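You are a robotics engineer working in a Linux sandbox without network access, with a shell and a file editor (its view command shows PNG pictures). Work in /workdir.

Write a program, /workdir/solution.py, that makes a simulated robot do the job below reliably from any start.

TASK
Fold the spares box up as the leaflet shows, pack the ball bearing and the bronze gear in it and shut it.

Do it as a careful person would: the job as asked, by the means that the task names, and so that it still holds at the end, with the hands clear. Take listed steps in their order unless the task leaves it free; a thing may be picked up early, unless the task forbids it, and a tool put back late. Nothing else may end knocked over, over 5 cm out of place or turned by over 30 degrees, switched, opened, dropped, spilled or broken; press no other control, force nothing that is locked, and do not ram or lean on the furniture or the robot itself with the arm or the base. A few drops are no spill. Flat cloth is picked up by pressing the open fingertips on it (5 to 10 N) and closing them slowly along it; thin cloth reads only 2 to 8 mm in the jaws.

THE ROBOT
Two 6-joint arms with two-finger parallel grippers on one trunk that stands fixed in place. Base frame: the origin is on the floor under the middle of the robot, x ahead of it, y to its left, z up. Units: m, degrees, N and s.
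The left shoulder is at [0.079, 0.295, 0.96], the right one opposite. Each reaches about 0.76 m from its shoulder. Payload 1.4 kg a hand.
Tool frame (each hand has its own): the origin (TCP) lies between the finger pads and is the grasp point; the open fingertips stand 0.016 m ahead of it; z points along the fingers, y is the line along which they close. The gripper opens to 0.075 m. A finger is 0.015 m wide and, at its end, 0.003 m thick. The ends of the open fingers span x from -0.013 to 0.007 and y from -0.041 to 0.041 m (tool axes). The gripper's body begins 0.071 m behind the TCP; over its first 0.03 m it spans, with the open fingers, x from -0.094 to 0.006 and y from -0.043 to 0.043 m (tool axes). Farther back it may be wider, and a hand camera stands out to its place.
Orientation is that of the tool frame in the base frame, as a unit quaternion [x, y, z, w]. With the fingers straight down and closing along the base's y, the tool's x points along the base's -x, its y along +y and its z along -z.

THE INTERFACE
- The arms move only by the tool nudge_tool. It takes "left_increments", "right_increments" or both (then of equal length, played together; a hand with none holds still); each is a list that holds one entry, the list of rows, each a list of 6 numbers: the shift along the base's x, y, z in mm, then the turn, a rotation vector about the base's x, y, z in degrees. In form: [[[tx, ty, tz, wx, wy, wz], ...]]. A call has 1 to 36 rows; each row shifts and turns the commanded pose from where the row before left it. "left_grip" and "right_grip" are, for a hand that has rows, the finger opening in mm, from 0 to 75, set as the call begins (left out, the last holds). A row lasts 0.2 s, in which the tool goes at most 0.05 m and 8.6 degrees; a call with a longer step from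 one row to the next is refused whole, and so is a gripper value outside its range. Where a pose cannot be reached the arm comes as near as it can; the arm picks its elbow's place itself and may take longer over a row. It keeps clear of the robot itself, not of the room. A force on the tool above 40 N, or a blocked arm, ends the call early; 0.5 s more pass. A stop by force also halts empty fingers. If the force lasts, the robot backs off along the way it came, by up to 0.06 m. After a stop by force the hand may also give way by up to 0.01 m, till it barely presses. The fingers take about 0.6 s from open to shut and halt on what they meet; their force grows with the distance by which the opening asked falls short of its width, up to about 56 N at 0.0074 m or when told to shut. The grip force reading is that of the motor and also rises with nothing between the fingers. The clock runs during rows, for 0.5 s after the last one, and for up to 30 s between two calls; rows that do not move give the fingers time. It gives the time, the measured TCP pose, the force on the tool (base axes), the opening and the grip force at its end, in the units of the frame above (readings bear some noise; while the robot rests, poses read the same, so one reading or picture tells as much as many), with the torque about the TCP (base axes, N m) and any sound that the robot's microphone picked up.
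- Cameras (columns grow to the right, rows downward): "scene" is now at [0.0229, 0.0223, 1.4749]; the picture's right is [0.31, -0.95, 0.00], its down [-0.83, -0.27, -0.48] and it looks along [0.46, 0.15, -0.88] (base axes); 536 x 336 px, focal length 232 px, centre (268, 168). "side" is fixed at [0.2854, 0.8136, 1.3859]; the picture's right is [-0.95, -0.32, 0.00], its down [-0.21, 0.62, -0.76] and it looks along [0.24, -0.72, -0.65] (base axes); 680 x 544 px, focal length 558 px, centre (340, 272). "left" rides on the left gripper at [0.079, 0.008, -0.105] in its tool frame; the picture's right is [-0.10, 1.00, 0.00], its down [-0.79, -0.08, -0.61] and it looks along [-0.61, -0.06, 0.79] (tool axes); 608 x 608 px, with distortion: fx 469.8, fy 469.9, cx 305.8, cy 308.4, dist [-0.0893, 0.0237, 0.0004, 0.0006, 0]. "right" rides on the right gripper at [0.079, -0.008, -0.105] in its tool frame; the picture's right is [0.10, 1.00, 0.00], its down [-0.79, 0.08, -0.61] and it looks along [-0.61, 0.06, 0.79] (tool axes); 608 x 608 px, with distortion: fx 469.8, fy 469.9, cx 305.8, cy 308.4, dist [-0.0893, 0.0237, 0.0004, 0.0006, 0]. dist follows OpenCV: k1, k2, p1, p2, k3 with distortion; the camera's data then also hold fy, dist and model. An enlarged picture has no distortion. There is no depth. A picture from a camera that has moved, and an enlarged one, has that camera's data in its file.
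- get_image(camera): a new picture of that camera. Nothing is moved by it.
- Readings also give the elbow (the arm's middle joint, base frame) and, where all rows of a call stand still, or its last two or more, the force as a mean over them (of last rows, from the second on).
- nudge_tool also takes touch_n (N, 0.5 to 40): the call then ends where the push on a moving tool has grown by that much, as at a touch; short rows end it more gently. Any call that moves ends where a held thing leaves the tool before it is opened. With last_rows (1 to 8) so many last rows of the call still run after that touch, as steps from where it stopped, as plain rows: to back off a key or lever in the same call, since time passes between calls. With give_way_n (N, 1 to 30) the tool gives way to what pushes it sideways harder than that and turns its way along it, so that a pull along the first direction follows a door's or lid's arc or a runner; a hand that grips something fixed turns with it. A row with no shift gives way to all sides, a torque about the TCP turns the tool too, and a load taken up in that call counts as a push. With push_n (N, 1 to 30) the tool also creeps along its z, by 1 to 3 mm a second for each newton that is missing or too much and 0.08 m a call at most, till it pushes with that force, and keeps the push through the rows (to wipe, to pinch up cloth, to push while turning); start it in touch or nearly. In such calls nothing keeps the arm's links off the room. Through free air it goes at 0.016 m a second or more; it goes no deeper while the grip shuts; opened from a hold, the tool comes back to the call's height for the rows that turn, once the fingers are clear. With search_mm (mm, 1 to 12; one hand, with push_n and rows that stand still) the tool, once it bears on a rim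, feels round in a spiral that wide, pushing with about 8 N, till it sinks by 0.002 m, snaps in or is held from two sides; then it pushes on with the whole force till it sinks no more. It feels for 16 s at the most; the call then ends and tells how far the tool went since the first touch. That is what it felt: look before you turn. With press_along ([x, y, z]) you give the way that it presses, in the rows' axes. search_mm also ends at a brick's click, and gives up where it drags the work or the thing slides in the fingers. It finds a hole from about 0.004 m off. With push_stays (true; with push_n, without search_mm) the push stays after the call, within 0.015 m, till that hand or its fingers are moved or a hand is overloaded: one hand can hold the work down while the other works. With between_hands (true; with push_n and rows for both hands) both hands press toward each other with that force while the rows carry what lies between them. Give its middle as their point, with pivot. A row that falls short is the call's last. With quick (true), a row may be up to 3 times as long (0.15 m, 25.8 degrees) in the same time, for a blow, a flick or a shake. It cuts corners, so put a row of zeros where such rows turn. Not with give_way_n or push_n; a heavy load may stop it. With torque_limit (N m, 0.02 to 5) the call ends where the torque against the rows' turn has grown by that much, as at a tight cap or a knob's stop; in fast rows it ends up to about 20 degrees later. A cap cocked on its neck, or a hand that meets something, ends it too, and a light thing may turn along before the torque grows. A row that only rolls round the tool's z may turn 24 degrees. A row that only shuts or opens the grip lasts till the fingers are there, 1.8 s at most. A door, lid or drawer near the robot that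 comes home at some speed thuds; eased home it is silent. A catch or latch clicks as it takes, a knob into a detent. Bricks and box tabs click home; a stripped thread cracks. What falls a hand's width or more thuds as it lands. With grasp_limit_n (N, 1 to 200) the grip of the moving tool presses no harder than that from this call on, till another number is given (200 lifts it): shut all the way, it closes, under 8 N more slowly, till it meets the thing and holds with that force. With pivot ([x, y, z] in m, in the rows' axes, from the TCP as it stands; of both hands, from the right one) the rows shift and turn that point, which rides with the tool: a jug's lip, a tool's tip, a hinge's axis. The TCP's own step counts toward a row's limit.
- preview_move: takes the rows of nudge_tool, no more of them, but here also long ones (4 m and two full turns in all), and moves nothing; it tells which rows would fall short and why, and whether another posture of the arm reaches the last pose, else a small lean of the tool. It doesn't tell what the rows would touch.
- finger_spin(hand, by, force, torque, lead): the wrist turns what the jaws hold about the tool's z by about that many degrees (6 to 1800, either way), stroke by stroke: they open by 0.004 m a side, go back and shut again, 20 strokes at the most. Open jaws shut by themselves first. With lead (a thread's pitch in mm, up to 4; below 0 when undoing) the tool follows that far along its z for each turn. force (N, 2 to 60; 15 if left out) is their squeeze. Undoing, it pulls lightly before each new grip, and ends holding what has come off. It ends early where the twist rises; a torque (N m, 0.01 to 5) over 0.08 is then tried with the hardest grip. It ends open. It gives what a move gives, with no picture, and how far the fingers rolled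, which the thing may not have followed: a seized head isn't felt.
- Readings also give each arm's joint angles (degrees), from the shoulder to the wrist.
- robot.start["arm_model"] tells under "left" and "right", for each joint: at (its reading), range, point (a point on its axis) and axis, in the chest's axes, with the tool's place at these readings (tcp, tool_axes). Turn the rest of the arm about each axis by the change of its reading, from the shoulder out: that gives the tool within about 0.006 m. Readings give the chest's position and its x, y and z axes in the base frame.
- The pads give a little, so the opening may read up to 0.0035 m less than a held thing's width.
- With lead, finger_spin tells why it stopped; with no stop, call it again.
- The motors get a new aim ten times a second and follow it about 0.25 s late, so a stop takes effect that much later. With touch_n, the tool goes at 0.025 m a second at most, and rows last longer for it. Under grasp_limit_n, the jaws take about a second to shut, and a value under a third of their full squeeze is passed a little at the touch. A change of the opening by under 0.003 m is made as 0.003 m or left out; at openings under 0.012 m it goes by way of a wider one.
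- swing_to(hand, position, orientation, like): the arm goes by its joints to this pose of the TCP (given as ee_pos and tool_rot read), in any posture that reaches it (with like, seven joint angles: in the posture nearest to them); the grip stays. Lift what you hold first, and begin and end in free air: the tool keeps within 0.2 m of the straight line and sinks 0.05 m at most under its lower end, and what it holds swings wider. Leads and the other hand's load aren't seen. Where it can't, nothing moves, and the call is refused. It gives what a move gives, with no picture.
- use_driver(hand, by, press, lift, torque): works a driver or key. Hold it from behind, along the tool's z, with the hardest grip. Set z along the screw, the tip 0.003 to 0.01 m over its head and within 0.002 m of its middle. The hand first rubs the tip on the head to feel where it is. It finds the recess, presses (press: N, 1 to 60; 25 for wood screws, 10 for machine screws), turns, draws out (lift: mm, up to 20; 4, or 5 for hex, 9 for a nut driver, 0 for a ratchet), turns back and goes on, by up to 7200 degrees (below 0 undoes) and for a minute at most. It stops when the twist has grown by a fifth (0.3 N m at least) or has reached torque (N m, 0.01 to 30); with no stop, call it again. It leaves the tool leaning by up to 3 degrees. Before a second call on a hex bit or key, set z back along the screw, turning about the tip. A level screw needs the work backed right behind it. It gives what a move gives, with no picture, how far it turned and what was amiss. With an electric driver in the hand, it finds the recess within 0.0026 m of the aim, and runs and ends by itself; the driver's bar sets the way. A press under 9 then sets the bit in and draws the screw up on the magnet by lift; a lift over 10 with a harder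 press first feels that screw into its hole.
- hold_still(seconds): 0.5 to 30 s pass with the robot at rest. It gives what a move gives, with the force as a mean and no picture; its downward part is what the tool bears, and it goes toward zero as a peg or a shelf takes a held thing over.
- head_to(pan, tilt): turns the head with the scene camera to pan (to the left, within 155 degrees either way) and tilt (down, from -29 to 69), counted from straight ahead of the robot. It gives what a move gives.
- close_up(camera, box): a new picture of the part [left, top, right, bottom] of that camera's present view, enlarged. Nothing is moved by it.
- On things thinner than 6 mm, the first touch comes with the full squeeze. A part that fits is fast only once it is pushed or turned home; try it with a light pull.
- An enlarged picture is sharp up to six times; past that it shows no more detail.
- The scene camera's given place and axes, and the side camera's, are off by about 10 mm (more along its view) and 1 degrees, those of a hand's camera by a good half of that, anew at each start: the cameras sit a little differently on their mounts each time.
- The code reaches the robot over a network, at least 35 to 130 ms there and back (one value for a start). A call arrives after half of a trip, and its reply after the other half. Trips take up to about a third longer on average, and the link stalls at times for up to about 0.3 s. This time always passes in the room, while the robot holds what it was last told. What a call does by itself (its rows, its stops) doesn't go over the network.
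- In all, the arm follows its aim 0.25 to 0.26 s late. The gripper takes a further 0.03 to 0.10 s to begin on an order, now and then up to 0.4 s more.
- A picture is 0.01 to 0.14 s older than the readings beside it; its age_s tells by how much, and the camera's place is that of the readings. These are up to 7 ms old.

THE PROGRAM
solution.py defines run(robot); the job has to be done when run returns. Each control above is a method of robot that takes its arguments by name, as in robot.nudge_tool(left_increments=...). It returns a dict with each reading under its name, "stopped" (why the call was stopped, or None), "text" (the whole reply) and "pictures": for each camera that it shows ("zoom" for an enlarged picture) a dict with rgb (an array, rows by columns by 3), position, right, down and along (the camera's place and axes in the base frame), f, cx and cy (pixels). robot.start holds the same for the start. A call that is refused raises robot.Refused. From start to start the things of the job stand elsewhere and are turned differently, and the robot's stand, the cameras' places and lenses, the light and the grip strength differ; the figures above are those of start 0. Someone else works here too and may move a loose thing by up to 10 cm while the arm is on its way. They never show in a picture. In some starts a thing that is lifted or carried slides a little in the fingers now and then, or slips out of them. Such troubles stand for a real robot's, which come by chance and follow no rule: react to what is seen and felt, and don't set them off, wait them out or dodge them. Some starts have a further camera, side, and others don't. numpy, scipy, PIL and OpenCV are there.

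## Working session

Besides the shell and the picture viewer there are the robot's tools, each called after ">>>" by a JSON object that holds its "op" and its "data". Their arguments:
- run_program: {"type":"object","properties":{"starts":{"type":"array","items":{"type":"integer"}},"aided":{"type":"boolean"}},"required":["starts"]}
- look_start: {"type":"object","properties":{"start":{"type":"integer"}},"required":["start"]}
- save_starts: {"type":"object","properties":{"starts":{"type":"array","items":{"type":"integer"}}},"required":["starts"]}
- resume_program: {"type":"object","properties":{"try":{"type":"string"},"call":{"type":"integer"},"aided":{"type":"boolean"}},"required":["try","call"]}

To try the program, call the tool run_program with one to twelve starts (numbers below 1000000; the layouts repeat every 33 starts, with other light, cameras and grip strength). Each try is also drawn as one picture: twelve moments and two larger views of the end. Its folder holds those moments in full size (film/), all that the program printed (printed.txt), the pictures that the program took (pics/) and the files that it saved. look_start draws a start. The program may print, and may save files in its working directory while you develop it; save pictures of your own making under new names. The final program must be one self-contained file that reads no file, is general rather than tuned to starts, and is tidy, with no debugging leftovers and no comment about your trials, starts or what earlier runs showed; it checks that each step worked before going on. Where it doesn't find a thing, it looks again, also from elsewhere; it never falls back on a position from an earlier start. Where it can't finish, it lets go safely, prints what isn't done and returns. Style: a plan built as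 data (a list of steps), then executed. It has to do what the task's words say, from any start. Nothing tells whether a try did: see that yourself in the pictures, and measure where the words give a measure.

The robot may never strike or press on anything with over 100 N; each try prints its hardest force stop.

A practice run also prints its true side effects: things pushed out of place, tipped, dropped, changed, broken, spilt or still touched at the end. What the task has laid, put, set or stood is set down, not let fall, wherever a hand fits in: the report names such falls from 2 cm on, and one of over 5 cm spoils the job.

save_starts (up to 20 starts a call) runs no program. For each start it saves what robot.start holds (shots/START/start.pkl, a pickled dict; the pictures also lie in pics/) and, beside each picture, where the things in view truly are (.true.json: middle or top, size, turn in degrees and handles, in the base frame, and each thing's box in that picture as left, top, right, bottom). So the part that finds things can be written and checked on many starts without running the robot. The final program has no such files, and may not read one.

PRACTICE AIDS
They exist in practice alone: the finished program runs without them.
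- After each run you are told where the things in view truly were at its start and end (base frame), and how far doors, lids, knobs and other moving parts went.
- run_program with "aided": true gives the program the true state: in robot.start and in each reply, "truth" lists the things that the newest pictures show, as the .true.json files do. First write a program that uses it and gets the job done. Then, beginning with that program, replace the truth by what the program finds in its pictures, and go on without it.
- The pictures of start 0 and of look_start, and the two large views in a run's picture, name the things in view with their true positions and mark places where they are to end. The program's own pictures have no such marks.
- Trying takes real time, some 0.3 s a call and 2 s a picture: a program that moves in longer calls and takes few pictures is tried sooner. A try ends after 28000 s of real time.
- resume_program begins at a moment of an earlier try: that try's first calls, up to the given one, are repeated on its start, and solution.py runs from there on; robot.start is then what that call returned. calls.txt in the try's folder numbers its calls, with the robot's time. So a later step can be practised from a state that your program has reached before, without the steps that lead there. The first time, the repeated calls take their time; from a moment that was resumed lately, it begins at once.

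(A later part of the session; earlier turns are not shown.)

```bash
cd /workdir; cat dev/d_rig.py dev/e_box.py dev/f_plan.py
```

```text
# ---------------------------------------------------------------- motion

NO_LOAD = np.zeros(6)
EASE = vec(0.35, 0.1, 0.02, 0)         # what is left of a move's last step after each of its closing rows


def push(force, offset=np.zeros(3)):
    """The load of a force that acts at this offset from the middle of the fingertips."""
    force, offset = np.broadcast_arrays(force, offset)
    return np.concatenate([force, cross(offset, force)], -1)


def hand_axes(fingers, x):
    """Tool axes with the fingers along one direction and the camera's side toward another."""
    z = unit(fingers)
    x = unit(x - z * dot(z, x)[..., None])
    return np.stack(np.broadcast_arrays(x, cross(z, x), z), -1)


def down(heading, lean=(0, 0, 0)):
    """Fingers down, their broad back toward this heading; lean is the angle and way by which the wrist leans over."""
    return rot(np.cross(EZ, lean)) @ rot_z(heading) @ np.diag([-1.0, 1, -1])


class Rig:
    """Moves the hands along true poses, and takes pictures."""

    def __init__(self, robot):
        self.robot = robot
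        self.arms = {side: Arm(robot.start, side) for side in HANDS}
        self.scene = View(robot.start["pictures"]["scene"])
        self.heard = []

    def send(self, commands, grips=None, **options):
        """Play joint commands, given for each hand as lists of equal length."""
        for side, gap in (grips or {}).items():
            self.arms[side].opening = gap
        rows = {side: [] for side in commands}
        for step in zip(*commands.values()):
            starts = [self.arms[side].command for side in commands]
            whole = np.array([self.arms[side].row_to(q) for side, q in zip(commands, step)])
            parts = int(max(np.linalg.norm(whole[:, :3], axis=1).max() / 45, np.linalg.norm(whole[:, 3:], axis=1).max() / 8)) + 1
            for side, q0, q1 in zip(commands, starts, step):
                self.arms[side].command = q0
                rows[side] += [self.arms[side].row_to(q0 + (q1 - q0) * (i + 1) / parts).tolist() for i in range(parts)]
        for first in range(0, len(rows[side]), 36):
            call = {side + "_increments": [part[first:first + 36]] for side, part in rows.items()}
            call.update({side + "_grip": float(gap) for side, gap in (grips or {}).items()})
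            reply = self.robot.nudge_tool(**call, **options)
            self.note(reply)
            for side in commands:
                arm = self.arms[side]; (pc, Rc), (pm, Rm) = arm.chain(arm.command)[:2], arm.chain(arm.q)[:2]
                if DEBUG > 1 and norm(pc - pm) > 40: log('      lag', self.robot.n, side, pc - Rc @ TIP - pm + Rm @ TIP, '%.0f mm %.1f deg' % (norm(pc - Rc @ TIP - pm + Rm @ TIP), norm(rotvec(Rc @ Rm.T))), arm.command - arm.q, arm.force, len(rows[side]))
            short = [line for line in reply["text"].split("\n") if "out of reach" in line]
            if reply["stopped"] or short:
                self.stopped(commands, str(reply["stopped"] or short[0]))

    def stopped(self, moving, reason):
        """A stop puts the commands where the hands are. After a slip the hand that stood still presses on as it did."""
        slipped = "left the tool" in reason
        before = {side: [arm.command] for side, arm in self.arms.items() if side not in moving and slipped}
        for side, arm in self.arms.items():
            if side in moving or self.reply["stopped"]:
                arm.command, arm.exact = arm.q.copy(), False
                if side not in before:
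                    arm.wanted, arm.offset, arm.give, arm.goal = arm.q.copy(), np.zeros(6), np.zeros(6), None
        if before:
            self.send(before)
        raise (Slipped if slipped else Failed)("a move was stopped: " + reason)

    def renew(self, side):
        """Tell the robot outright where a hand in free air is to be, so that its command is known again."""
        arm = self.arms[side]
        p, R = arm.chain(arm.command)[:2]
        self.note(self.robot.swing_to(hand=side, position=((p - R @ TIP + TABLE * EZ) / 1000).tolist(),
                                      orientation=Rotation.from_matrix(R).as_quat().tolist()))
        arm.exact = True

    def note(self, reply):
        for arm in self.arms.values():
            arm.read(reply)
        self.reply = reply

    def move(self, paths, speed=150, grips=None, rest=0, **options):
        """Lead hands through waypoints (place, axes[, force]) together, at this speed in mm/s."""
        commands = {side: [] for side in paths}
        now = {side: self.arms[side].goal or (*self.arms[side].pose(), NO_LOAD) for side in paths}
        steps = {side: [] for side in paths}
        legs = list(zip(*paths.values()))
        for ways in legs:
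            last = ways is legs[-1]
            ways = {side: (*way, NO_LOAD)[:3] for side, way in zip(paths, ways)}
            turns = {side: rotvec(ways[side][1] @ now[side][1].T) for side in paths}
            count = 1 + int(max(max(np.linalg.norm(ways[side][0] - now[side][0]) / (0.2 * speed),
                                    np.linalg.norm(turns[side]) / 7,
                                    np.linalg.norm((ways[side][2] - now[side][2])[:3]) / 4) for side in paths))
            for side in paths:
                (p0, R0, f0), (p1, _, f1) = now[side], ways[side]
                for t in np.r_[np.arange(1, count), count - (EASE if last else EASE[-1:])] / count:
                    q = self.arms[side].solve(p0 + t * (p1 - p0), rot(t * turns[side]) @ R0)
                    if self.arms[side].margin(q) < 1.5:
                        raise Failed(f"the {side} hand cannot reach {np.round(p1)} {np.round(q)}")
                    steps[side].append((q, f0 + t * (f1 - f0)))
            now = ways
        for side in paths:
            arm = self.arms[side]
            commands[side] = [arm.aim(q, force) for q, force in steps[side]]
            commands[side] += commands[side][-1:] * rest
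            arm.goal = now[side]
        self.send(commands, grips, **options)

    def settle(self, side, within=1.2):
        """Correct a hand that is in free air till it reads at its goal. It does not press on where it meets something."""
        arm = self.arms[side]
        arm.learn_sag()
        for _ in range(6):
            miss = arm.pose()[0] - arm.goal[0]
            if norm(miss) < within or arm.force @ unit(miss) > 13:
                break
            q0, q1 = arm.command, arm.correct(arm.solve(*arm.goal[:2]))
            self.send({side: [q0 + (q1 - q0) * t for t in (0.75, 0.93, 1)]})
        arm.wanted, arm.offset = arm.q.copy(), arm.command - arm.q
        if norm(arm.pose()[0] - arm.goal[0]) > 9:
            raise Failed(f"something is in the way of the {side} hand")

    def go(self, side, *ways, speed=150, grip=None, within=None, rest=0, **options):
        self.move({side: list(ways)}, speed, None if grip is None else {side: grip}, rest, **options)
        if within:
            self.settle(side, within=within)

    def follow(self, side, ways, speed=60, most=8, **options):
        """Lead a hand against a resistance, pushing harder where it stays behind, by up to about this many newtons."""
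        arm = self.arms[side]
        for way in ways:
            self.go(side, way, speed=speed, **options)
            arm.trim = arm.trim + 0.65 * (arm.wanted - arm.q)
            arm.trim *= min(1, 5 * most / norm(arm.chain(arm.q + arm.trim)[0] - arm.chain(arm.q)[0]))

    def travel(self, goals, grips=None):
        """Take hands through free air to these postures, all joints turning evenly."""
        starts = {side: self.arms[side].wanted for side in goals}
        count = 3 + int(max(np.abs(goals[side] - starts[side]).max() for side in goals) / 6)
        commands = {}
        for side, q in goals.items():
            arm = self.arms[side]
            arm.trim, arm.goal = np.zeros(6), (*arm.true_chain(q)[:2], NO_LOAD)
            commands[side] = [arm.aim(starts[side] + t * (q - starts[side]), NO_LOAD)
                              for t in np.r_[np.arange(1, count), count - EASE] / count]
        self.send(commands, grips)

    def grip(self, side, gap, rows=3, **options):
        self.send({side: [self.arms[side].command] * rows}, {side: gap}, **options)

    def hand_view(self, side):
        """A picture of a hand's camera, placed where the camera truly is."""
        arm = self.arms[side]
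        view = View(self.robot.get_image(camera=side)["pictures"][side])
        view.q = arm.joints_of(view)
        view.p, view.R = arm.camera_pose(view.q)
        return view

    def sight(self, side, view, points, ways):
        """Learn the arm's errors from a picture of a known outline."""
        arm = self.arms[side]
        spread = locate_camera(view, points, ways, arm.camera[1].T @ -arm.camera[0])
        if spread is None:
            return False
        spread = 4 * spread + np.diag([0.7 ** 2] * 3 + [0.2 ** 2] * 3)
        arm.sightings.append((view.q, view.p, view.R, np.linalg.cholesky(np.linalg.inv(spread)).T))
        return True

    def sight_fingertips(self, side, views):
        arm = self.arms[side]
        corners = np.array([[6, way * (arm.gap / 2 + 1.4), 0] for way in (-1, 1)])
        offset, turn = arm.mount()
        pixels = find_fingertips(views, views[0].pixels((corners - offset) @ turn))
        if pixels is not None:
            arm.tips_seen = views[0], corners, pixels
        return pixels is not None


# ---------------------------------------------------------------- the box

def mirrored(half):
    return half + [(-x, y) for x, y in half[::-1]]


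# Panels of the flat blank: parent, a point on the crease, the direction away from the crease, and the outline.
PANELS = {
    "base": (None, (0, 0), (1, 0), mirrored([(76.4, -76.5), (76.4, 76.6)])),
    "front wall": ("base", (0, -76.5), (0, -1), mirrored([(78, -76.5), (78, -121.6)])),
    "wall top": ("front wall", (0, -121.6), (0, -1), mirrored([(73.5, -121.6), (73.5, -128.3)])),
    "inner wall": ("wall top", (0, -128.3), (0, -1), mirrored(
        [(73.2, -128.3), (70.6, -170.2), (60, -170.2), (57, -173.2), (27, -173.2), (24, -170.2)])),
    "back wall": ("base", (0, 76.6), (0, 1), mirrored([(76, 76.6), (76, 121.6)])),
    "lid": ("back wall", (0, 121.6), (0, 1), mirrored([(72, 121.6), (72, 264.5)])),
    "lid flap": ("lid", (0, 264.5), (0, 1), mirrored([(66, 264.5), (55.1, 299)])),
}
for hand, way in (("right", 1), ("left", -1)):
    for name, parent, crease, out, shape in (
            ("side", "base", (76.4, 0), (1, 0), [(76.4, -73.2), (121.3, -73.2), (121.3, 73.2), (76.4, 73.2)]),
            ("front ear", hand + " side", (99.6, -73.2), (0, -1),
             [(79.9, -73.2), (79.9, -130.8), (109.5, -130.8), (119.3, -111), (119.3, -73.2)]),
            ("back ear", hand + " side", (99.6, 73.2), (0, 1),
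             [(79.9, 73.2), (79.9, 124.9), (109.3, 124.9), (119.3, 104.9), (119.3, 73.2)]),
            ("lid wing", "lid", (72, 192), (1, 0),
             [(72, 127.6), (81.1, 130.1), (90.1, 137.8), (99.2, 150.4), (108.4, 168), (108.4, 242.7), (72, 256.2)])):
        PANELS[hand + " " + name] = (parent, (way * crease[0], crease[1]), (way * out[0], out[1]),
                                     [(way * x, y) for x, y in shape])


class Box:
    """Where the box lies, and how far each crease is folded."""

    def __init__(self, centre, yaw, angles=None):
        self.centre, self.yaw = vec(centre[0], centre[1], 0), yaw
        self.angles = {name: 0.0 for name in PANELS} | (angles or {})

    def folded(self, angles):
        return Box(self.centre, self.yaw, self.angles | angles)

    def frame(self, name):
        """R, t that take a panel's points from the flat blank to the world."""
        parent, crease, out, _ = PANELS[name]
        if parent is None:
            return rot_z(self.yaw), self.centre
        R, t = self.frame(parent)
        turn, pivot = rot(self.angles[name] * vec(out[1], -out[0], 0)), vec(*crease, CARD / 2)
        return R @ turn, t + R @ (pivot - turn @ pivot)

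    def at(self, name, *p):
        R, t = self.frame(name)
        return R @ vec(*p) + t

    def crease(self, name):
        """Origin and axes of a crease: away from it in the parent's plane, along it, and out of the parent's inner face."""
        parent, crease, out, _ = PANELS[name]
        R, t = self.frame(parent)
        return R @ vec(*crease, CARD / 2) + t, R @ np.array([[out[0], -out[1], 0], [out[1], out[0], 0], [0, 0, 1.0]])

    def panel(self, name):
        """Origin and axes of a panel: away from its crease, along it, and out of its inner face."""
        origin, axes = self.crease(name)
        return origin, axes @ rot(-self.angles[name] * EY)

    def raised_points(self, names):
        """Points all over those of these panels that stand off the table."""
        points = [np.zeros((0, 3))]
        for name in names:
            R, t = self.frame(name)
            points.append(SURFACES[name] @ R.T + t)
        points = np.concatenate(points)
        return points[points[:, 2] > 2 * CARD]


def surface_points(outline, step=9):
    corners = np.array(outline, float)
    rim = [a + t * (b - a) for a, b in zip(corners, np.roll(corners, -1, 0))
           for t in np.linspace(0, 1, 1 + int(norm(b - a) / 6), endpoint=False)]
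    low, high = corners.min(0), corners.max(0)
    inner = [(x, y) for x in np.arange(low[0] + step, high[0], 1.5 * step) for y in np.arange(low[1] + step, high[1], 1.5 * step)
             if cv2.pointPolygonTest(corners.astype(np.float32), (x, y), True) > 4]
    return np.array([(x, y, CARD / 2) for x, y in rim + inner])


def extent(name):
    """A panel's length from its crease, and its two ends along the crease."""
    _, crease, out, outline = PANELS[name]
    corners = np.array(outline) - crease
    along = corners @ [-out[1], out[0]]
    return (corners @ out).max(), along.min(), along.max()


SURFACES = {name: surface_points(panel[3]) for name, panel in PANELS.items()}
THINGS = {"ball bearing": (52, 18), "bronze gear": (54, 16)}       # width and height


def thing_points(name):
    """Points round a thing's upper rim, from the middle of its foot."""
    width, height = THINGS[name]
    turns = np.arange(0, 360, 15)
    return vecs(width / 2 * cosd(turns), width / 2 * sind(turns), height)


# ---------------------------------------------------------------- choosing how to hold the hands

# A finger by height over its tip: where its sloping edge lies along the tool's x, and how thick it is.
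FIN_HEIGHT, FIN_EDGE, FIN_THICK = np.array([(0, -5.5, 2.5), (16, -20, 6), (26, -30, 8), (36, -40, 12), (56, -62, 21), (71, -95, 27)]).T
FIN_FRONT = 6.5
PARKED = {"left": (vec(290, 330, 190), down(0, (-20, 0, 0))), "right": (vec(290, -330, 190), down(0, (-20, 0, 0)))}
HOLDS = np.array([down(heading, lean * vec(cosd(way), sind(way), 0)) for heading in range(0, 360, 15)
                  for lean in (0, 12, 24, 36, 48) for way in range(0, 360, 30) if lean or not way])

FINGER_SKIN = np.array([(x, way * np.interp(h, FIN_HEIGHT, FIN_THICK), -h) for h in range(0, 56, 3) for way in (-1, 1)
                        for x in np.linspace(FIN_FRONT, np.interp(h, FIN_HEIGHT, FIN_EDGE), 4 + h // 3)], np.float32)


def finger_points(gap=0, step=2):
    """Points along the fingers' edges, from the middle of the fingertips in the tool's axes."""
    h = np.r_[0:30:step, 30:71:5]
    edge, thick = np.interp(h, FIN_HEIGHT, FIN_EDGE), np.interp(h, FIN_HEIGHT, FIN_THICK)
    return np.concatenate([vecs(x, way * (gap / 2 + thick), -h) for x in (FIN_FRONT, edge) for way in (-1, 1)])


def lowest(R, gap=0):
    """The hand's lowest point, from the middle of the fingertips."""
    points = finger_points(gap) @ inverse(R)
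    weight = np.exp(points[..., 2].min(-1, keepdims=True) - points[..., 2]) ** 3
    return (points * weight[..., None]).sum(-2) / weight.sum(-1)[..., None]


def finger_distance(X, gap):
    x, y, h = X[..., 0], np.abs(X[..., 1]) - gap / 2, -X[..., 2]
    return np.max([x - FIN_FRONT, 0.74 * (np.interp(h, FIN_HEIGHT, FIN_EDGE) - x),
                   y - np.interp(h, FIN_HEIGHT, FIN_THICK), -y, -h, h - 71], 0)


def body_distance(X):
    return (np.abs(X - [-45, 0, -98]) - [53, 44, 27]).max(-1)


def distances(a, b):
    a, b = a.astype(np.float32), b.astype(np.float32)
    return np.sqrt(np.maximum(dot(a, a)[..., None] + dot(b, b) - 2 * a @ b.T, 0))


class Ways:
    """Possible paths of one hand, rated: 1 is ample room everywhere, below 0 won't do.

    A path begins and ends in free air. p, R and load run over the paths and their waypoints; gaps and boxes give
    the opening and the box's state at each waypoint; the fingers may touch the panels named in touched."""

    def __init__(self, arm, scene, p, R, load, gaps, boxes, touched, merit=1, keep=150):
        count, length = p.shape[:2]
        R, load = np.broadcast_to(R, (count, length, 3, 3)), np.broadcast_to(load, (count, length, 6))
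        gaps, merit = np.broadcast_to(gaps, length), np.broadcast_to(merit, count)
        index = np.flatnonzero(merit > 0)
        index = index[arm.margin(arm.solve(p[index, length // 2], R[index, length // 2], 1)) > 0]
        q = arm.solve(p[index], R[index], 2)
        forced = q + arm.yielding(q, load[index])
        marks = [merit[index], (np.minimum(arm.margin(q), arm.margin(forced)).min(1) - 4) / 14,
                 (MOST_LAG - arm.lag(q, forced - q).max(1)) / 15]
        best = np.argsort(-np.min(marks, 0))[:8 * keep]
        best = best[np.min(marks, 0)[best] > -0.3]
        index, q, forced, marks = index[best], q[best], forced[best], [mark[best] for mark in marks]
        park = arm.solve(*PARKED[arm.side])
        entry = [park + t * (q[:, 0] - park) for t in (0.4, 0.6, 0.8)]
        leaving = [park + t * (q[:, -1] - park) for t in (0.8, 0.6, 0.4)]
        stages = ([(posture, gaps[0], boxes[0], ()) for posture in entry]
                  + [(q[:, k], gaps[k], boxes[k], touched if 0 < k < length - 1 else ()) for k in range(length)]
                  + [(posture, gaps[-1], boxes[-1], ()) for posture in leaving])
        marks.append(np.min([self.clearance(arm, scene, *stage) for stage in stages], 0))
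        marks = np.minimum(marks, 1.3)
        score = marks.min(0) + 0.1 * marks.mean(0) - 0.1
        best = np.argsort(-score)[:keep]
        self.side, self.index, self.score, self.marks = arm.side, index[best], score[best], marks.T[best]
        self.p, self.R, self.load = p[self.index], R[self.index], load[self.index]
        self.balls = arm.balls(np.concatenate([q, forced[:, 1:-1], np.stack(entry[1:] + leaving[:2], 1)], 1)[best])

    @staticmethod
    def clearance(arm, scene, q, gap, box, touched):
        p, R = arm.true_chain(q)[:2]
        balls = arm.balls(q) + (p - arm.chain(q)[0])[:, None]
        fingers = finger_points(gap)
        marks = [((balls[..., 2] - RADII).min(1) - 6) / 12, (scene.room(balls) - RADII).min(1) / 20,
                 (p[:, 2] + (R[:, 2] @ fingers[fingers[:, 2] < -20].T).min(1) - 4) / 6]
        for points, finger_room in zip(scene.obstacles(box, touched), (2.5, -20)):
            if len(points) and len(p):
                X = (points - p[:, None]).astype(np.float32) @ R.astype(np.float32)
                marks += [(finger_distance(X, gap).min(1) - finger_room) / 6, (body_distance(X).min(1) - 4) / 10,
                          ((distances(balls[:, 10:], points).min(2) - RADII[10:]).min(1) - 8) / 15]
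        return np.min(marks, 0)

    def path(self, i):
        return list(zip(self.p[i], self.R[i], self.load[i]))


def best_pair(holder, worker):
    """The best paths of a hand that holds still and one that works: their rating and their numbers."""
    best = -9, 0, 0
    for i in range(len(holder.score)):
        rest = np.flatnonzero(worker.score > best[0])
        if holder.score[i] <= best[0] or not len(rest):
            break
        length = holder.p.shape[1]
        still = holder.balls[i, [length - 2, 2 * length - 3]].reshape(-1, 3)
        room = distances(worker.balls[rest], still) - np.tile(RADII, 2).astype(np.float32)
        room = ((room.min(3) - RADII).min((1, 2)) - 8) / 20
        score = np.minimum(np.minimum(room, worker.score[rest]), holder.score[i])
        if score.max() > best[0]:
            best = score.max(), i, rest[score.argmax()]
    return best
```

```bash
cd /workdir; sed -n 1,340p dev/g_ops.py
```

```text
# ---------------------------------------------------------------- paths on the card

SPRING = 0.54                          # share of its deepest fold that a crease keeps
MOMENT = 1.4                           # N mm that a crease resists with, per mm of its length
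DRAG = 11                              # N with which the card is pressed to slide it
SLIDING = 56                           # angle between a panel and the hand's level from which its edge slides on the pad
# Stages of the front wall's roll: angles of the wall, its top and the inner wall; how far the finger reaches past the
# edge; the jaws' opening; the hand's outward lean; the force outward and upward.
ROLL = (((9, 10, 9), 9, 0, 22, (-2.6, 1)), ((21, 11, 10), 12, 0, 20, (-2.8, 0.5)), ((36, 12, 11), 15, 0, 17, (-2.3, 0)),
        ((54, 12, 11), 17, 20, 15, (-2.2, 0)), ((74, 10, 10), 18, 42, 15, (-1.8, 0)), ((90, 12, 11), 18, 42, 15, (-2.5, -1)),
        ((91, 30, 14), 18, 42, 15, (-3.5, -3)), ((91, 48, 14), 18, 42, 15, (-2, -4.5)), ((90, 66, 14), 18, 42, 15, (-0.5, -6)),
        ((90, 82, 14), 18, 42, 15, (0, -7)), ((90, 90, 42), 16, 29, 12, (-3, -8)), ((90, 90, 62), 13, 22, 6, (-4, -6)))
PAD = vec(-3, 0, -9)                   # where the pads hold a thing, from the middle of the fingertips
FRONT_EARS = ["left front ear", "right front ear"]


def other(side):
    return HANDS[1 - HANDS.index(side)]


def leaning(R):
    return np.degrees(np.arccos(np.clip(-R[..., 2, 2], -1, 1)))


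def grid(*ranges):
    return [a.ravel().astype(float) for a in np.meshgrid(*ranges)]


def stacked(ways):
    """Waypoints, each given for many paths, as arrays over the paths and their waypoints."""
    count = max(len(way[0]) for way in ways)
    return [np.stack([np.broadcast_to((*way, NO_LOAD)[k], (count, *shape)) for way in ways], 1)
            for k, shape in enumerate([(3,), (3, 3), (6,)])]


def backed(way, by=70, rise=1.0):
    """A waypoint in free air, back along the fingers and upward."""
    p, R = way[:2]
    return p + by * unit(rise * EZ - R[..., 2]), R


def crease_moment(name):
    _, low, high = extent(name)
    return MOMENT * (high - low)


def bending(name, rest, angle):
    """The moment that it takes to fold a crease from its angle of rest on to this one."""
    return crease_moment(name) * np.clip((angle - rest) / (rest / SPRING - rest + 8) - rest / 250, 0, 1)


def carried(name):
    """A panel and all that hang on it."""
    return [name] + [panel for child in PANELS if PANELS[child][0] == name for panel in carried(child)]


def lowest_corner(R):
    """The lower corner of a fingertip, from its middle."""
    return R[..., 0] * np.where(R[..., 2, :1] > 0, FIN_EDGE[0], FIN_FRONT)


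def spanning(box, name, s, level, angle, force=0, rise=0, shift=0):
    """Waypoints of jaws that span a panel from its crease to its edge, one finger on the card and one beside it,
    and turn with it."""
    origin, axes = box.crease(name)
    turn = rot(-angle * axes[:, 1])
    R = turn @ rot(np.degrees(2.7 / span(name)) * axes[:, 1]) @ level
    middle = vecs(span(name) / 2, s, 0.1) @ axes.T - lowest_corner(level)[..., 2:] * EZ
    p = origin + middle @ turn.T + rise * EZ + shift * axes[:, 0]
    if not angle:
        return p, R, push(-force * EZ, lowest_corner(R))
    bending = np.r_[0, 0, 0, -min(angle / 13, 1) * crease_moment(name) * axes[:, 1]]
    return p, R, push(-force * EZ - axes[:, 0], (vecs(0, s, 0) @ axes.T - middle @ turn.T + lowest_corner(R)) * [1, 1, 0] - (p * EZ)) + bending


def pinching(box, name, s, level, inset, roll, gap, force=0, rise=0):
    """Waypoints of open jaws whose inner finger stands so far inside a crease, while the outer one is rolled up."""
    origin, axes = box.crease(name)
    R = rot(-roll * axes[:, 1]) @ level
    across = R[..., 1] * np.sign(R[..., 1] @ axes[:, 0])[..., None] * gap / 2
    corner = lowest_corner(R)
    p = origin + vecs(-inset, s, CARD / 2 + 2.5 * sind(roll) + rise) @ axes.T + across - corner[..., 2:] * EZ
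    return p, R, push(-force * EZ, corner - across) + np.r_[0, 0, 0, -min(roll / 20, 1) * crease_moment(name) * axes[:, 1]] * (force > 0)


def span(name):
    return {"inner wall": 42, "wall top": 48.7}.get(name, extent(name)[0])


def stroke(length, start, most):
    """Stages (inset, roll, opening, the panel's angle) in which jaws draw a panel up from its angle of rest.

    While the panel meets the outer finger steeply its edge sticks, and the hand rolls with it; then the edge slides."""
    inset = 68 - length * cosd(start)
    stages = [(inset, 0, 68, start)]
    rolls = np.arange(0, most + 0.1, 0.5)
    while stages[-1][1] < most - 3 and stages[-1][3] - stages[-1][1] < SLIDING:
        inset, gap = stages[-1][0] - 0.8, stages[-1][2] - 3.05
        slants = np.degrees(np.arcsin(np.minimum(sind(start) + inset / length * sind(rolls), 0.99)))
        k = np.abs(length * cosd(slants) + inset * cosd(rolls) - gap).argmin()
        stages.append((inset, rolls[k], gap, rolls[k] + slants[k]))
    while SLIDING - 4 < stages[-1][3] - stages[-1][1] < 74:
        inset, roll, gap, _ = stages[-1]
        roll, gap = min(roll + 6, most), gap - 5.5
        stages.append((inset, roll, gap, roll + np.degrees(np.arccos((gap - inset * cosd(roll)) / length))))
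    return stages


def clamping(box, name, r, s, slant, flip):
    """Jaws round a panel, their tips r from its crease and s along it; slant turns the fingers in its plane."""
    origin, axes = box.panel(name)
    R = hand_axes(-vecs(cosd(slant), sind(slant), 0), vecs(-flip * sind(slant), flip * cosd(slant), 0))
    return origin + vecs(r, s, 0) @ axes.T, axes @ R


def pushing(box, name, about, overlap, s, R, moment=0, thrust=0, gap=0):
    """Waypoints at which the (inner) finger reaches so far past a panel's edge and pushes it from outside to fold the
    crease named by about, with a thrust toward that crease; and by what angle the finger overhangs the edge."""
    origin, axes = box.panel(name)
    hinge, ground = box.crease(about)
    edge = origin + vecs(span(name), s, -CARD / 2) @ axes.T
    rise = np.degrees(np.arctan2(-axes[2, 0], -axes[2, 2])) + 180
    upright = axes @ rot(-max(90 - rise, 0) * EY if rise < 300 else (rise - 450) * EY)
    points = finger_points(0, 1)
    if gap:
        points[:, 1] = np.minimum(points[:, 1], 0) - gap / 2
    mirror = vecs(1, np.sign(R[..., 1] @ cross(axes[:, 1], EZ) + 1e-9), 1)
    points = points * mirror[:, None] @ inverse(R) @ upright
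    tip = points[:, finger_points(0, 1)[:, 2] == 0, 0].min(1)

    def leads(overlap):
        return points[..., 2] - 3 * np.maximum(points[..., 0] - tip[:, None] - overlap, 0)

    lead = leads(overlap).max(1)
    weight = np.exp(leads(overlap) - lead[:, None])
    contact = (points * weight[..., None]).sum(1) / weight.sum(1)[:, None]
    p = edge - vecs(overlap + tip, contact[:, 1], lead) @ upright.T
    contact = contact @ upright.T
    lever = p + contact - hinge
    lever -= ground[:, 1] * (lever @ ground[:, 1])[:, None]
    force = moment * cross(lever, ground[:, 1]) / dot(lever, lever)[:, None] - thrust * unit(lever)
    return (p, R, push(force, contact)), np.degrees(np.arctan2(leads(overlap + 6).max(1) - leads(overlap - 3).max(1), 9))


class Hands:
    def __init__(self, rig, box):
        self.rig, self.box = rig, box
        self.back_x = 680
        self.things = {}

    def room(self, points):
        x, z = points[..., 0], points[..., 2]
        body = np.hypot(np.maximum(x - 175, 0), np.maximum(z - 145, 0))
        return np.minimum(self.back_x + 0.4 * z - x, body)

    def obstacles(self, box, touched):
        """Points of the raised panels and the loose things: those to keep clear of, and those that may be touched."""
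        return [np.concatenate([box.raised_points([name for name in PANELS if (name in touched) == which])]
                               + [place + thing_points(name) for name, place in self.things.items() if (name in touched) == which])
                for which in (False, True)]

    def ways(self, side, ways, gaps, boxes, touched, **options):
        return Ways(self.rig.arms[side], self, *stacked(ways), gaps, boxes, touched, **options)

    def withdraw(self):
        """Let go and take both hands up and away, wherever they are."""
        for side, arm in sorted(self.rig.arms.items(), key=lambda item: -item[1].pose()[0][2]):
            p, R = arm.pose()
            arm.trim = np.zeros(6)
            for ways in ([(p, R)], [(p + max(75 - p[2], 15) * EZ, R)]):
                try:
                    self.rig.go(side, *ways, speed=80, grip=min(arm.gap + 14, 75) if arm.gap > 1 else None)
                except Failed:
                    pass
            self.park(side)

    def park(self, *sides):
        self.rig.travel({side: self.rig.arms[side].solve(*PARKED[side]) for side in sides or HANDS})
        for side in sides or HANDS:
            if not self.rig.arms[side].exact:
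                self.rig.renew(side)

    def enter(self, side, way, gap):
        self.rig.travel({side: self.rig.arms[side].solve(*way[:2])}, {side: gap})

    def alone(self, works):
        """The better hand for a job: rating, hand, path and the path's number."""
        choices = [(ways.score[0], ways.side, ways.path(0), ways.index[0]) for ways in map(works, HANDS) if len(ways.score)]
        return max(choices, key=lambda choice: choice[0], default=(-9, None, None, None))

    def pair(self, holds, works):
        """The same with the other hand holding; its path comes last."""
        choices = []
        for worker in map(works, HANDS):
            holder = holds(other(worker.side)) if len(worker.score) else None
            if holder and len(holder.score):
                score, i, k = best_pair(holder, worker)
                choices.append((score, worker.side, worker.path(k), worker.index[k], holder.path(i)))
        return max(choices, key=lambda choice: choice[0], default=(-9, None, None, None, None))

    # ---- holding the card down

    def holds(self, side, spots, boxes, force=15, height=CARD, touched=()):
        """Ways to press shut fingers on one of these spots of the base."""
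        R = np.tile(HOLDS, (len(spots), 1, 1))
        corner = lowest(R)
        p = np.repeat([self.box.at("base", x, y, height) for x, y in spots], len(HOLDS), 0) - corner
        way = p, R, push(-force * EZ, corner)
        return self.ways(side, [backed(way)] + [way] * len(boxes) + [backed(way)], 0, boxes[:1] + boxes + boxes[-1:], touched,
                         merit=1.2 - leaning(R) / 80)

    def press(self, side, path):
        p, R, load = path[1]
        self.enter(side, path[0], 0)
        self.rig.go(side, (p + 5 * EZ, R), within=2)
        self.rig.go(side, (p, R), (p, R, load), speed=14)

    def lift(self, side, path):
        p, R = self.rig.arms[side].pose()
        self.rig.go(side, (p, path[-1][1]), (p + 8 * EZ, path[-1][1]), path[-1])
        self.park(side)

    def between(self, centre, yaw, count=4):
        """The box on its way to another place."""
        return [Box(self.box.centre[:2] + t * (centre - self.box.centre[:2]), self.box.yaw + t * wrap(yaw - self.box.yaw),
                    self.box.angles) for t in np.linspace(0, 1, count)]

    def drags(self, side, centre, yaw, spots):
        """Ways to press the open fingers on the card and slide it to another place."""
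        spot, heading, lean = grid(range(len(spots)), np.arange(0, 360, 15), np.arange(-30, 31, 10))
        boxes = self.between(centre, yaw)
        level = rot_z(heading) @ rot(vecs(0, lean, 0)) @ down(0)
        places = np.c_[spots, [CARD] * len(spots)][spot.astype(int)] - lowest_corner(level)
        ways = [(box.centre + places @ rot_z(box.yaw).T, rot_z(box.yaw) @ level) for box in boxes]
        slide = 0.33 * (ways[-1][0] - ways[0][0]) / (norm(ways[-1][0] - ways[0][0]) + 15)[:, None]
        pressed = [(p, R, push(DRAG * (slide * (k > 0) - EZ), lowest_corner(R))) for k, (p, R) in enumerate(ways)]
        return self.ways(side, [backed(ways[0])] + pressed + [backed(ways[-1])], 75, boxes[:1] + boxes + boxes[-1:], (),
                         merit=1.25 - np.abs(lean) / 80 - spot / 20, keep=1)

    def drag(self, centre, yaw, spots=((0, 0),)):
        score, side, path, _ = self.alone(lambda side: self.drags(side, vec(*centre), yaw, spots))
        log('drag', side, '%.2f' % score, desc(path))
        rig = self.rig
        self.enter(side, path[0], 75)
        rig.go(side, (path[1][0] + 5 * EZ, path[1][1]), within=2)
        rig.go(side, path[1][:2], path[1], speed=14)
        rig.go(side, *path[2:-1], speed=50)
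        p, R = rig.arms[side].pose()
        rig.go(side, (p, R, push(-DRAG * EZ)), (p, R), (p + 8 * EZ, R), path[-1])
        self.park(side)

    # ---- picking a flat panel off the table

    @staticmethod
    def middle(name):
        return 13 * PANELS[name][2][0] * ("wing" in name)

    def pinch_holds(self, name):
        """Places along a crease, and level hands that close across it."""
        s, heading, lean = grid((0,) if name == "wall top" else (0, 22, -22), (90, -90), (-8, -4, 0, 4, 8))
        level = self.box.crease(name)[1] @ rot(vecs(lean, 0, 0)) @ rot_z(heading) @ down(0)
        return s + self.middle(name), level, 1.2 - np.abs(lean) / 25 - np.abs(s) / 200

    def pinches(self, side, name, top):
        s, level, merit = self.pinch_holds(name)
        ways = [spanning(self.box, name, s, level, angle, force) for angle, force in ((0, 14), (top / 2, 10), (top, 5))]
        boxes = [self.box.folded({name: angle}) for angle in (0, 0, top / 2, top, top / 2)]
        return self.ways(side, [backed(ways[0])] + ways + [backed(ways[0], 80)], span(name) + vec(10, 0, 0, 0, 20), boxes,
                         carried(name) + FRONT_EARS * (name == "wall top"), merit=merit, keep=1)

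    def tighten(self, side, least, steps):
        """Shut the jaws in their smallest steps till they squeeze."""
        arm = self.rig.arms[side]
        for _ in range(steps):
            if arm.squeeze < least:
                self.rig.grip(side, arm.opening - 3.05, rows=2)
        return arm.squeeze > 2

    def lift_edge(self, side, name, s, level, top):
        """Pinch a flat panel between a finger pressed on it and one at its edge, and turn it up. Tells if it held."""
        rig, arm, gap = self.rig, self.rig.arms[side], span(name)

        def at(angle, force=0, **more):
            return spanning(self.box, name, s, level, angle, force, **more)

        rig.go(side, at(0, rise=4, shift=-3), within=1.5, grip=gap + 18, grasp_limit_n=200)
        try:
            rig.go(side, at(0, shift=-3), at(0, 9, shift=-3), speed=12)
            for opening in gap + vec(12.6, 7.3, 2):
                rig.go(side, at(0, 9, shift=-5), grip=opening)
            shift = (arm.pose()[0] - at(0)[0]) @ self.box.crease(name)[1][:, 0]
            rig.go(side, at(0, 20, shift=shift), speed=12); t = ['%.1f g%.1f S%.0f' % (shift, arm.gap, arm.squeeze)]
            held = self.tighten(side, 4, 3); t.append('g%.1f S%.0f' % (arm.gap, arm.squeeze))
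            for angle, force, least in ((2, 20, 11), (13, 19, 7), (28, 17, 5), (top, 27 - top / 3, 0)):
                if held:
                    rig.go(side, at(angle, force, shift=shift), speed=30); t.append('%d: g%.1f S%.0f' % (angle, arm.gap, arm.squeeze))
                    held = self.tighten(side, least, 1); t[-1] += '>%.0f' % arm.squeeze
            log('   edge', ' | '.join(t))
        except Failed as e:
            held = False; log('   edge', e)
        p, R = arm.pose()
        rig.go(side, (p + 3 * EZ, R), rest=1, grip=gap + 6)
        rig.go(side, (p + 14 * EZ, R), at(0, rise=32), grip=gap + 10)
        return held

    def draw_up(self, side, name, s, level, most):
        """Press one finger inside the crease of a panel that stands off the table, and draw it up with the other."""
        rig, arm = self.rig, self.rig.arms[side]
        stages = stroke(span(name), self.box.angles[name], most)

        def at(inset, roll, gap, force=0, rise=0):
            return pinching(self.box, name, s, level, inset, roll, gap, force, rise)

        inset, _, gap, start = stages[0]
        rig.go(side, at(inset + 1, 0, gap + 7, rise=span(name) * sind(start) + 10), grip=gap + 7)
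        rig.go(side, at(inset + 1, 0, gap + 7, rise=4), within=1.5)
        t = []
        try:
            rig.go(side, at(inset + 1, 0, gap + 7), at(inset + 1, 0, gap + 7, 18), speed=12)
            rig.go(side, at(inset, 0, gap + 2, 18), grip=gap + 2)
            if start < 40:
                self.tighten(side, 1.5, 2)
            more = min(arm.opening - gap, 0) if start < 40 else 0; t = ['%.0f: want %.1f g%.1f S%.0f' % (start, gap, arm.gap, arm.squeeze)]
            for inset, roll, gap, angle in stages[1:]:
                rig.go(side, at(inset + more, roll, gap + more, min(18, 27 - roll / 3)), grip=gap + more if arm.squeeze < 9 else None, speed=50)
                if DEBUG: rig.robot.get_image(camera=side); b = truth_box(rig.robot, self.box); p, R = arm.pose(); o, ax = b.crease(name); t.append('r%d th%d/%d a%d/%d S%.0f' % (roll, angle, b.angles[name], inset, (o - p + R[:, 1] * np.sign(R[:, 1] @ ax[:, 0]) * arm.gap / 2) @ ax[:, 0], arm.squeeze))
            self.spy('drawn', side)
            for _, _, gap, _ in stages[-2:0:-2]:
                if gap < inset + span(name) * cosd(SPRING * angle):
                    rig.go(side, at(inset + more, roll, gap + more, 14), grip=gap + more)
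        except Failed as e:
            t.append(str(e))
        log('   draw', ' | '.join(t))
        gap = min(inset + span(name) * cosd(SPRING * angle) + 9, 75)
        rig.go(side, at(inset, roll / 2, gap, 8), grip=gap)
        rig.go(side, at(inset, 0, gap), at(inset, 0, gap, rise=span(name) + 8))

    def pinch(self, name, enough):
        for roll in (52, 44, 38, 33, 28, 24):
            score, side, path, i = self.alone(lambda side: self.pinches(side, name, roll))
```

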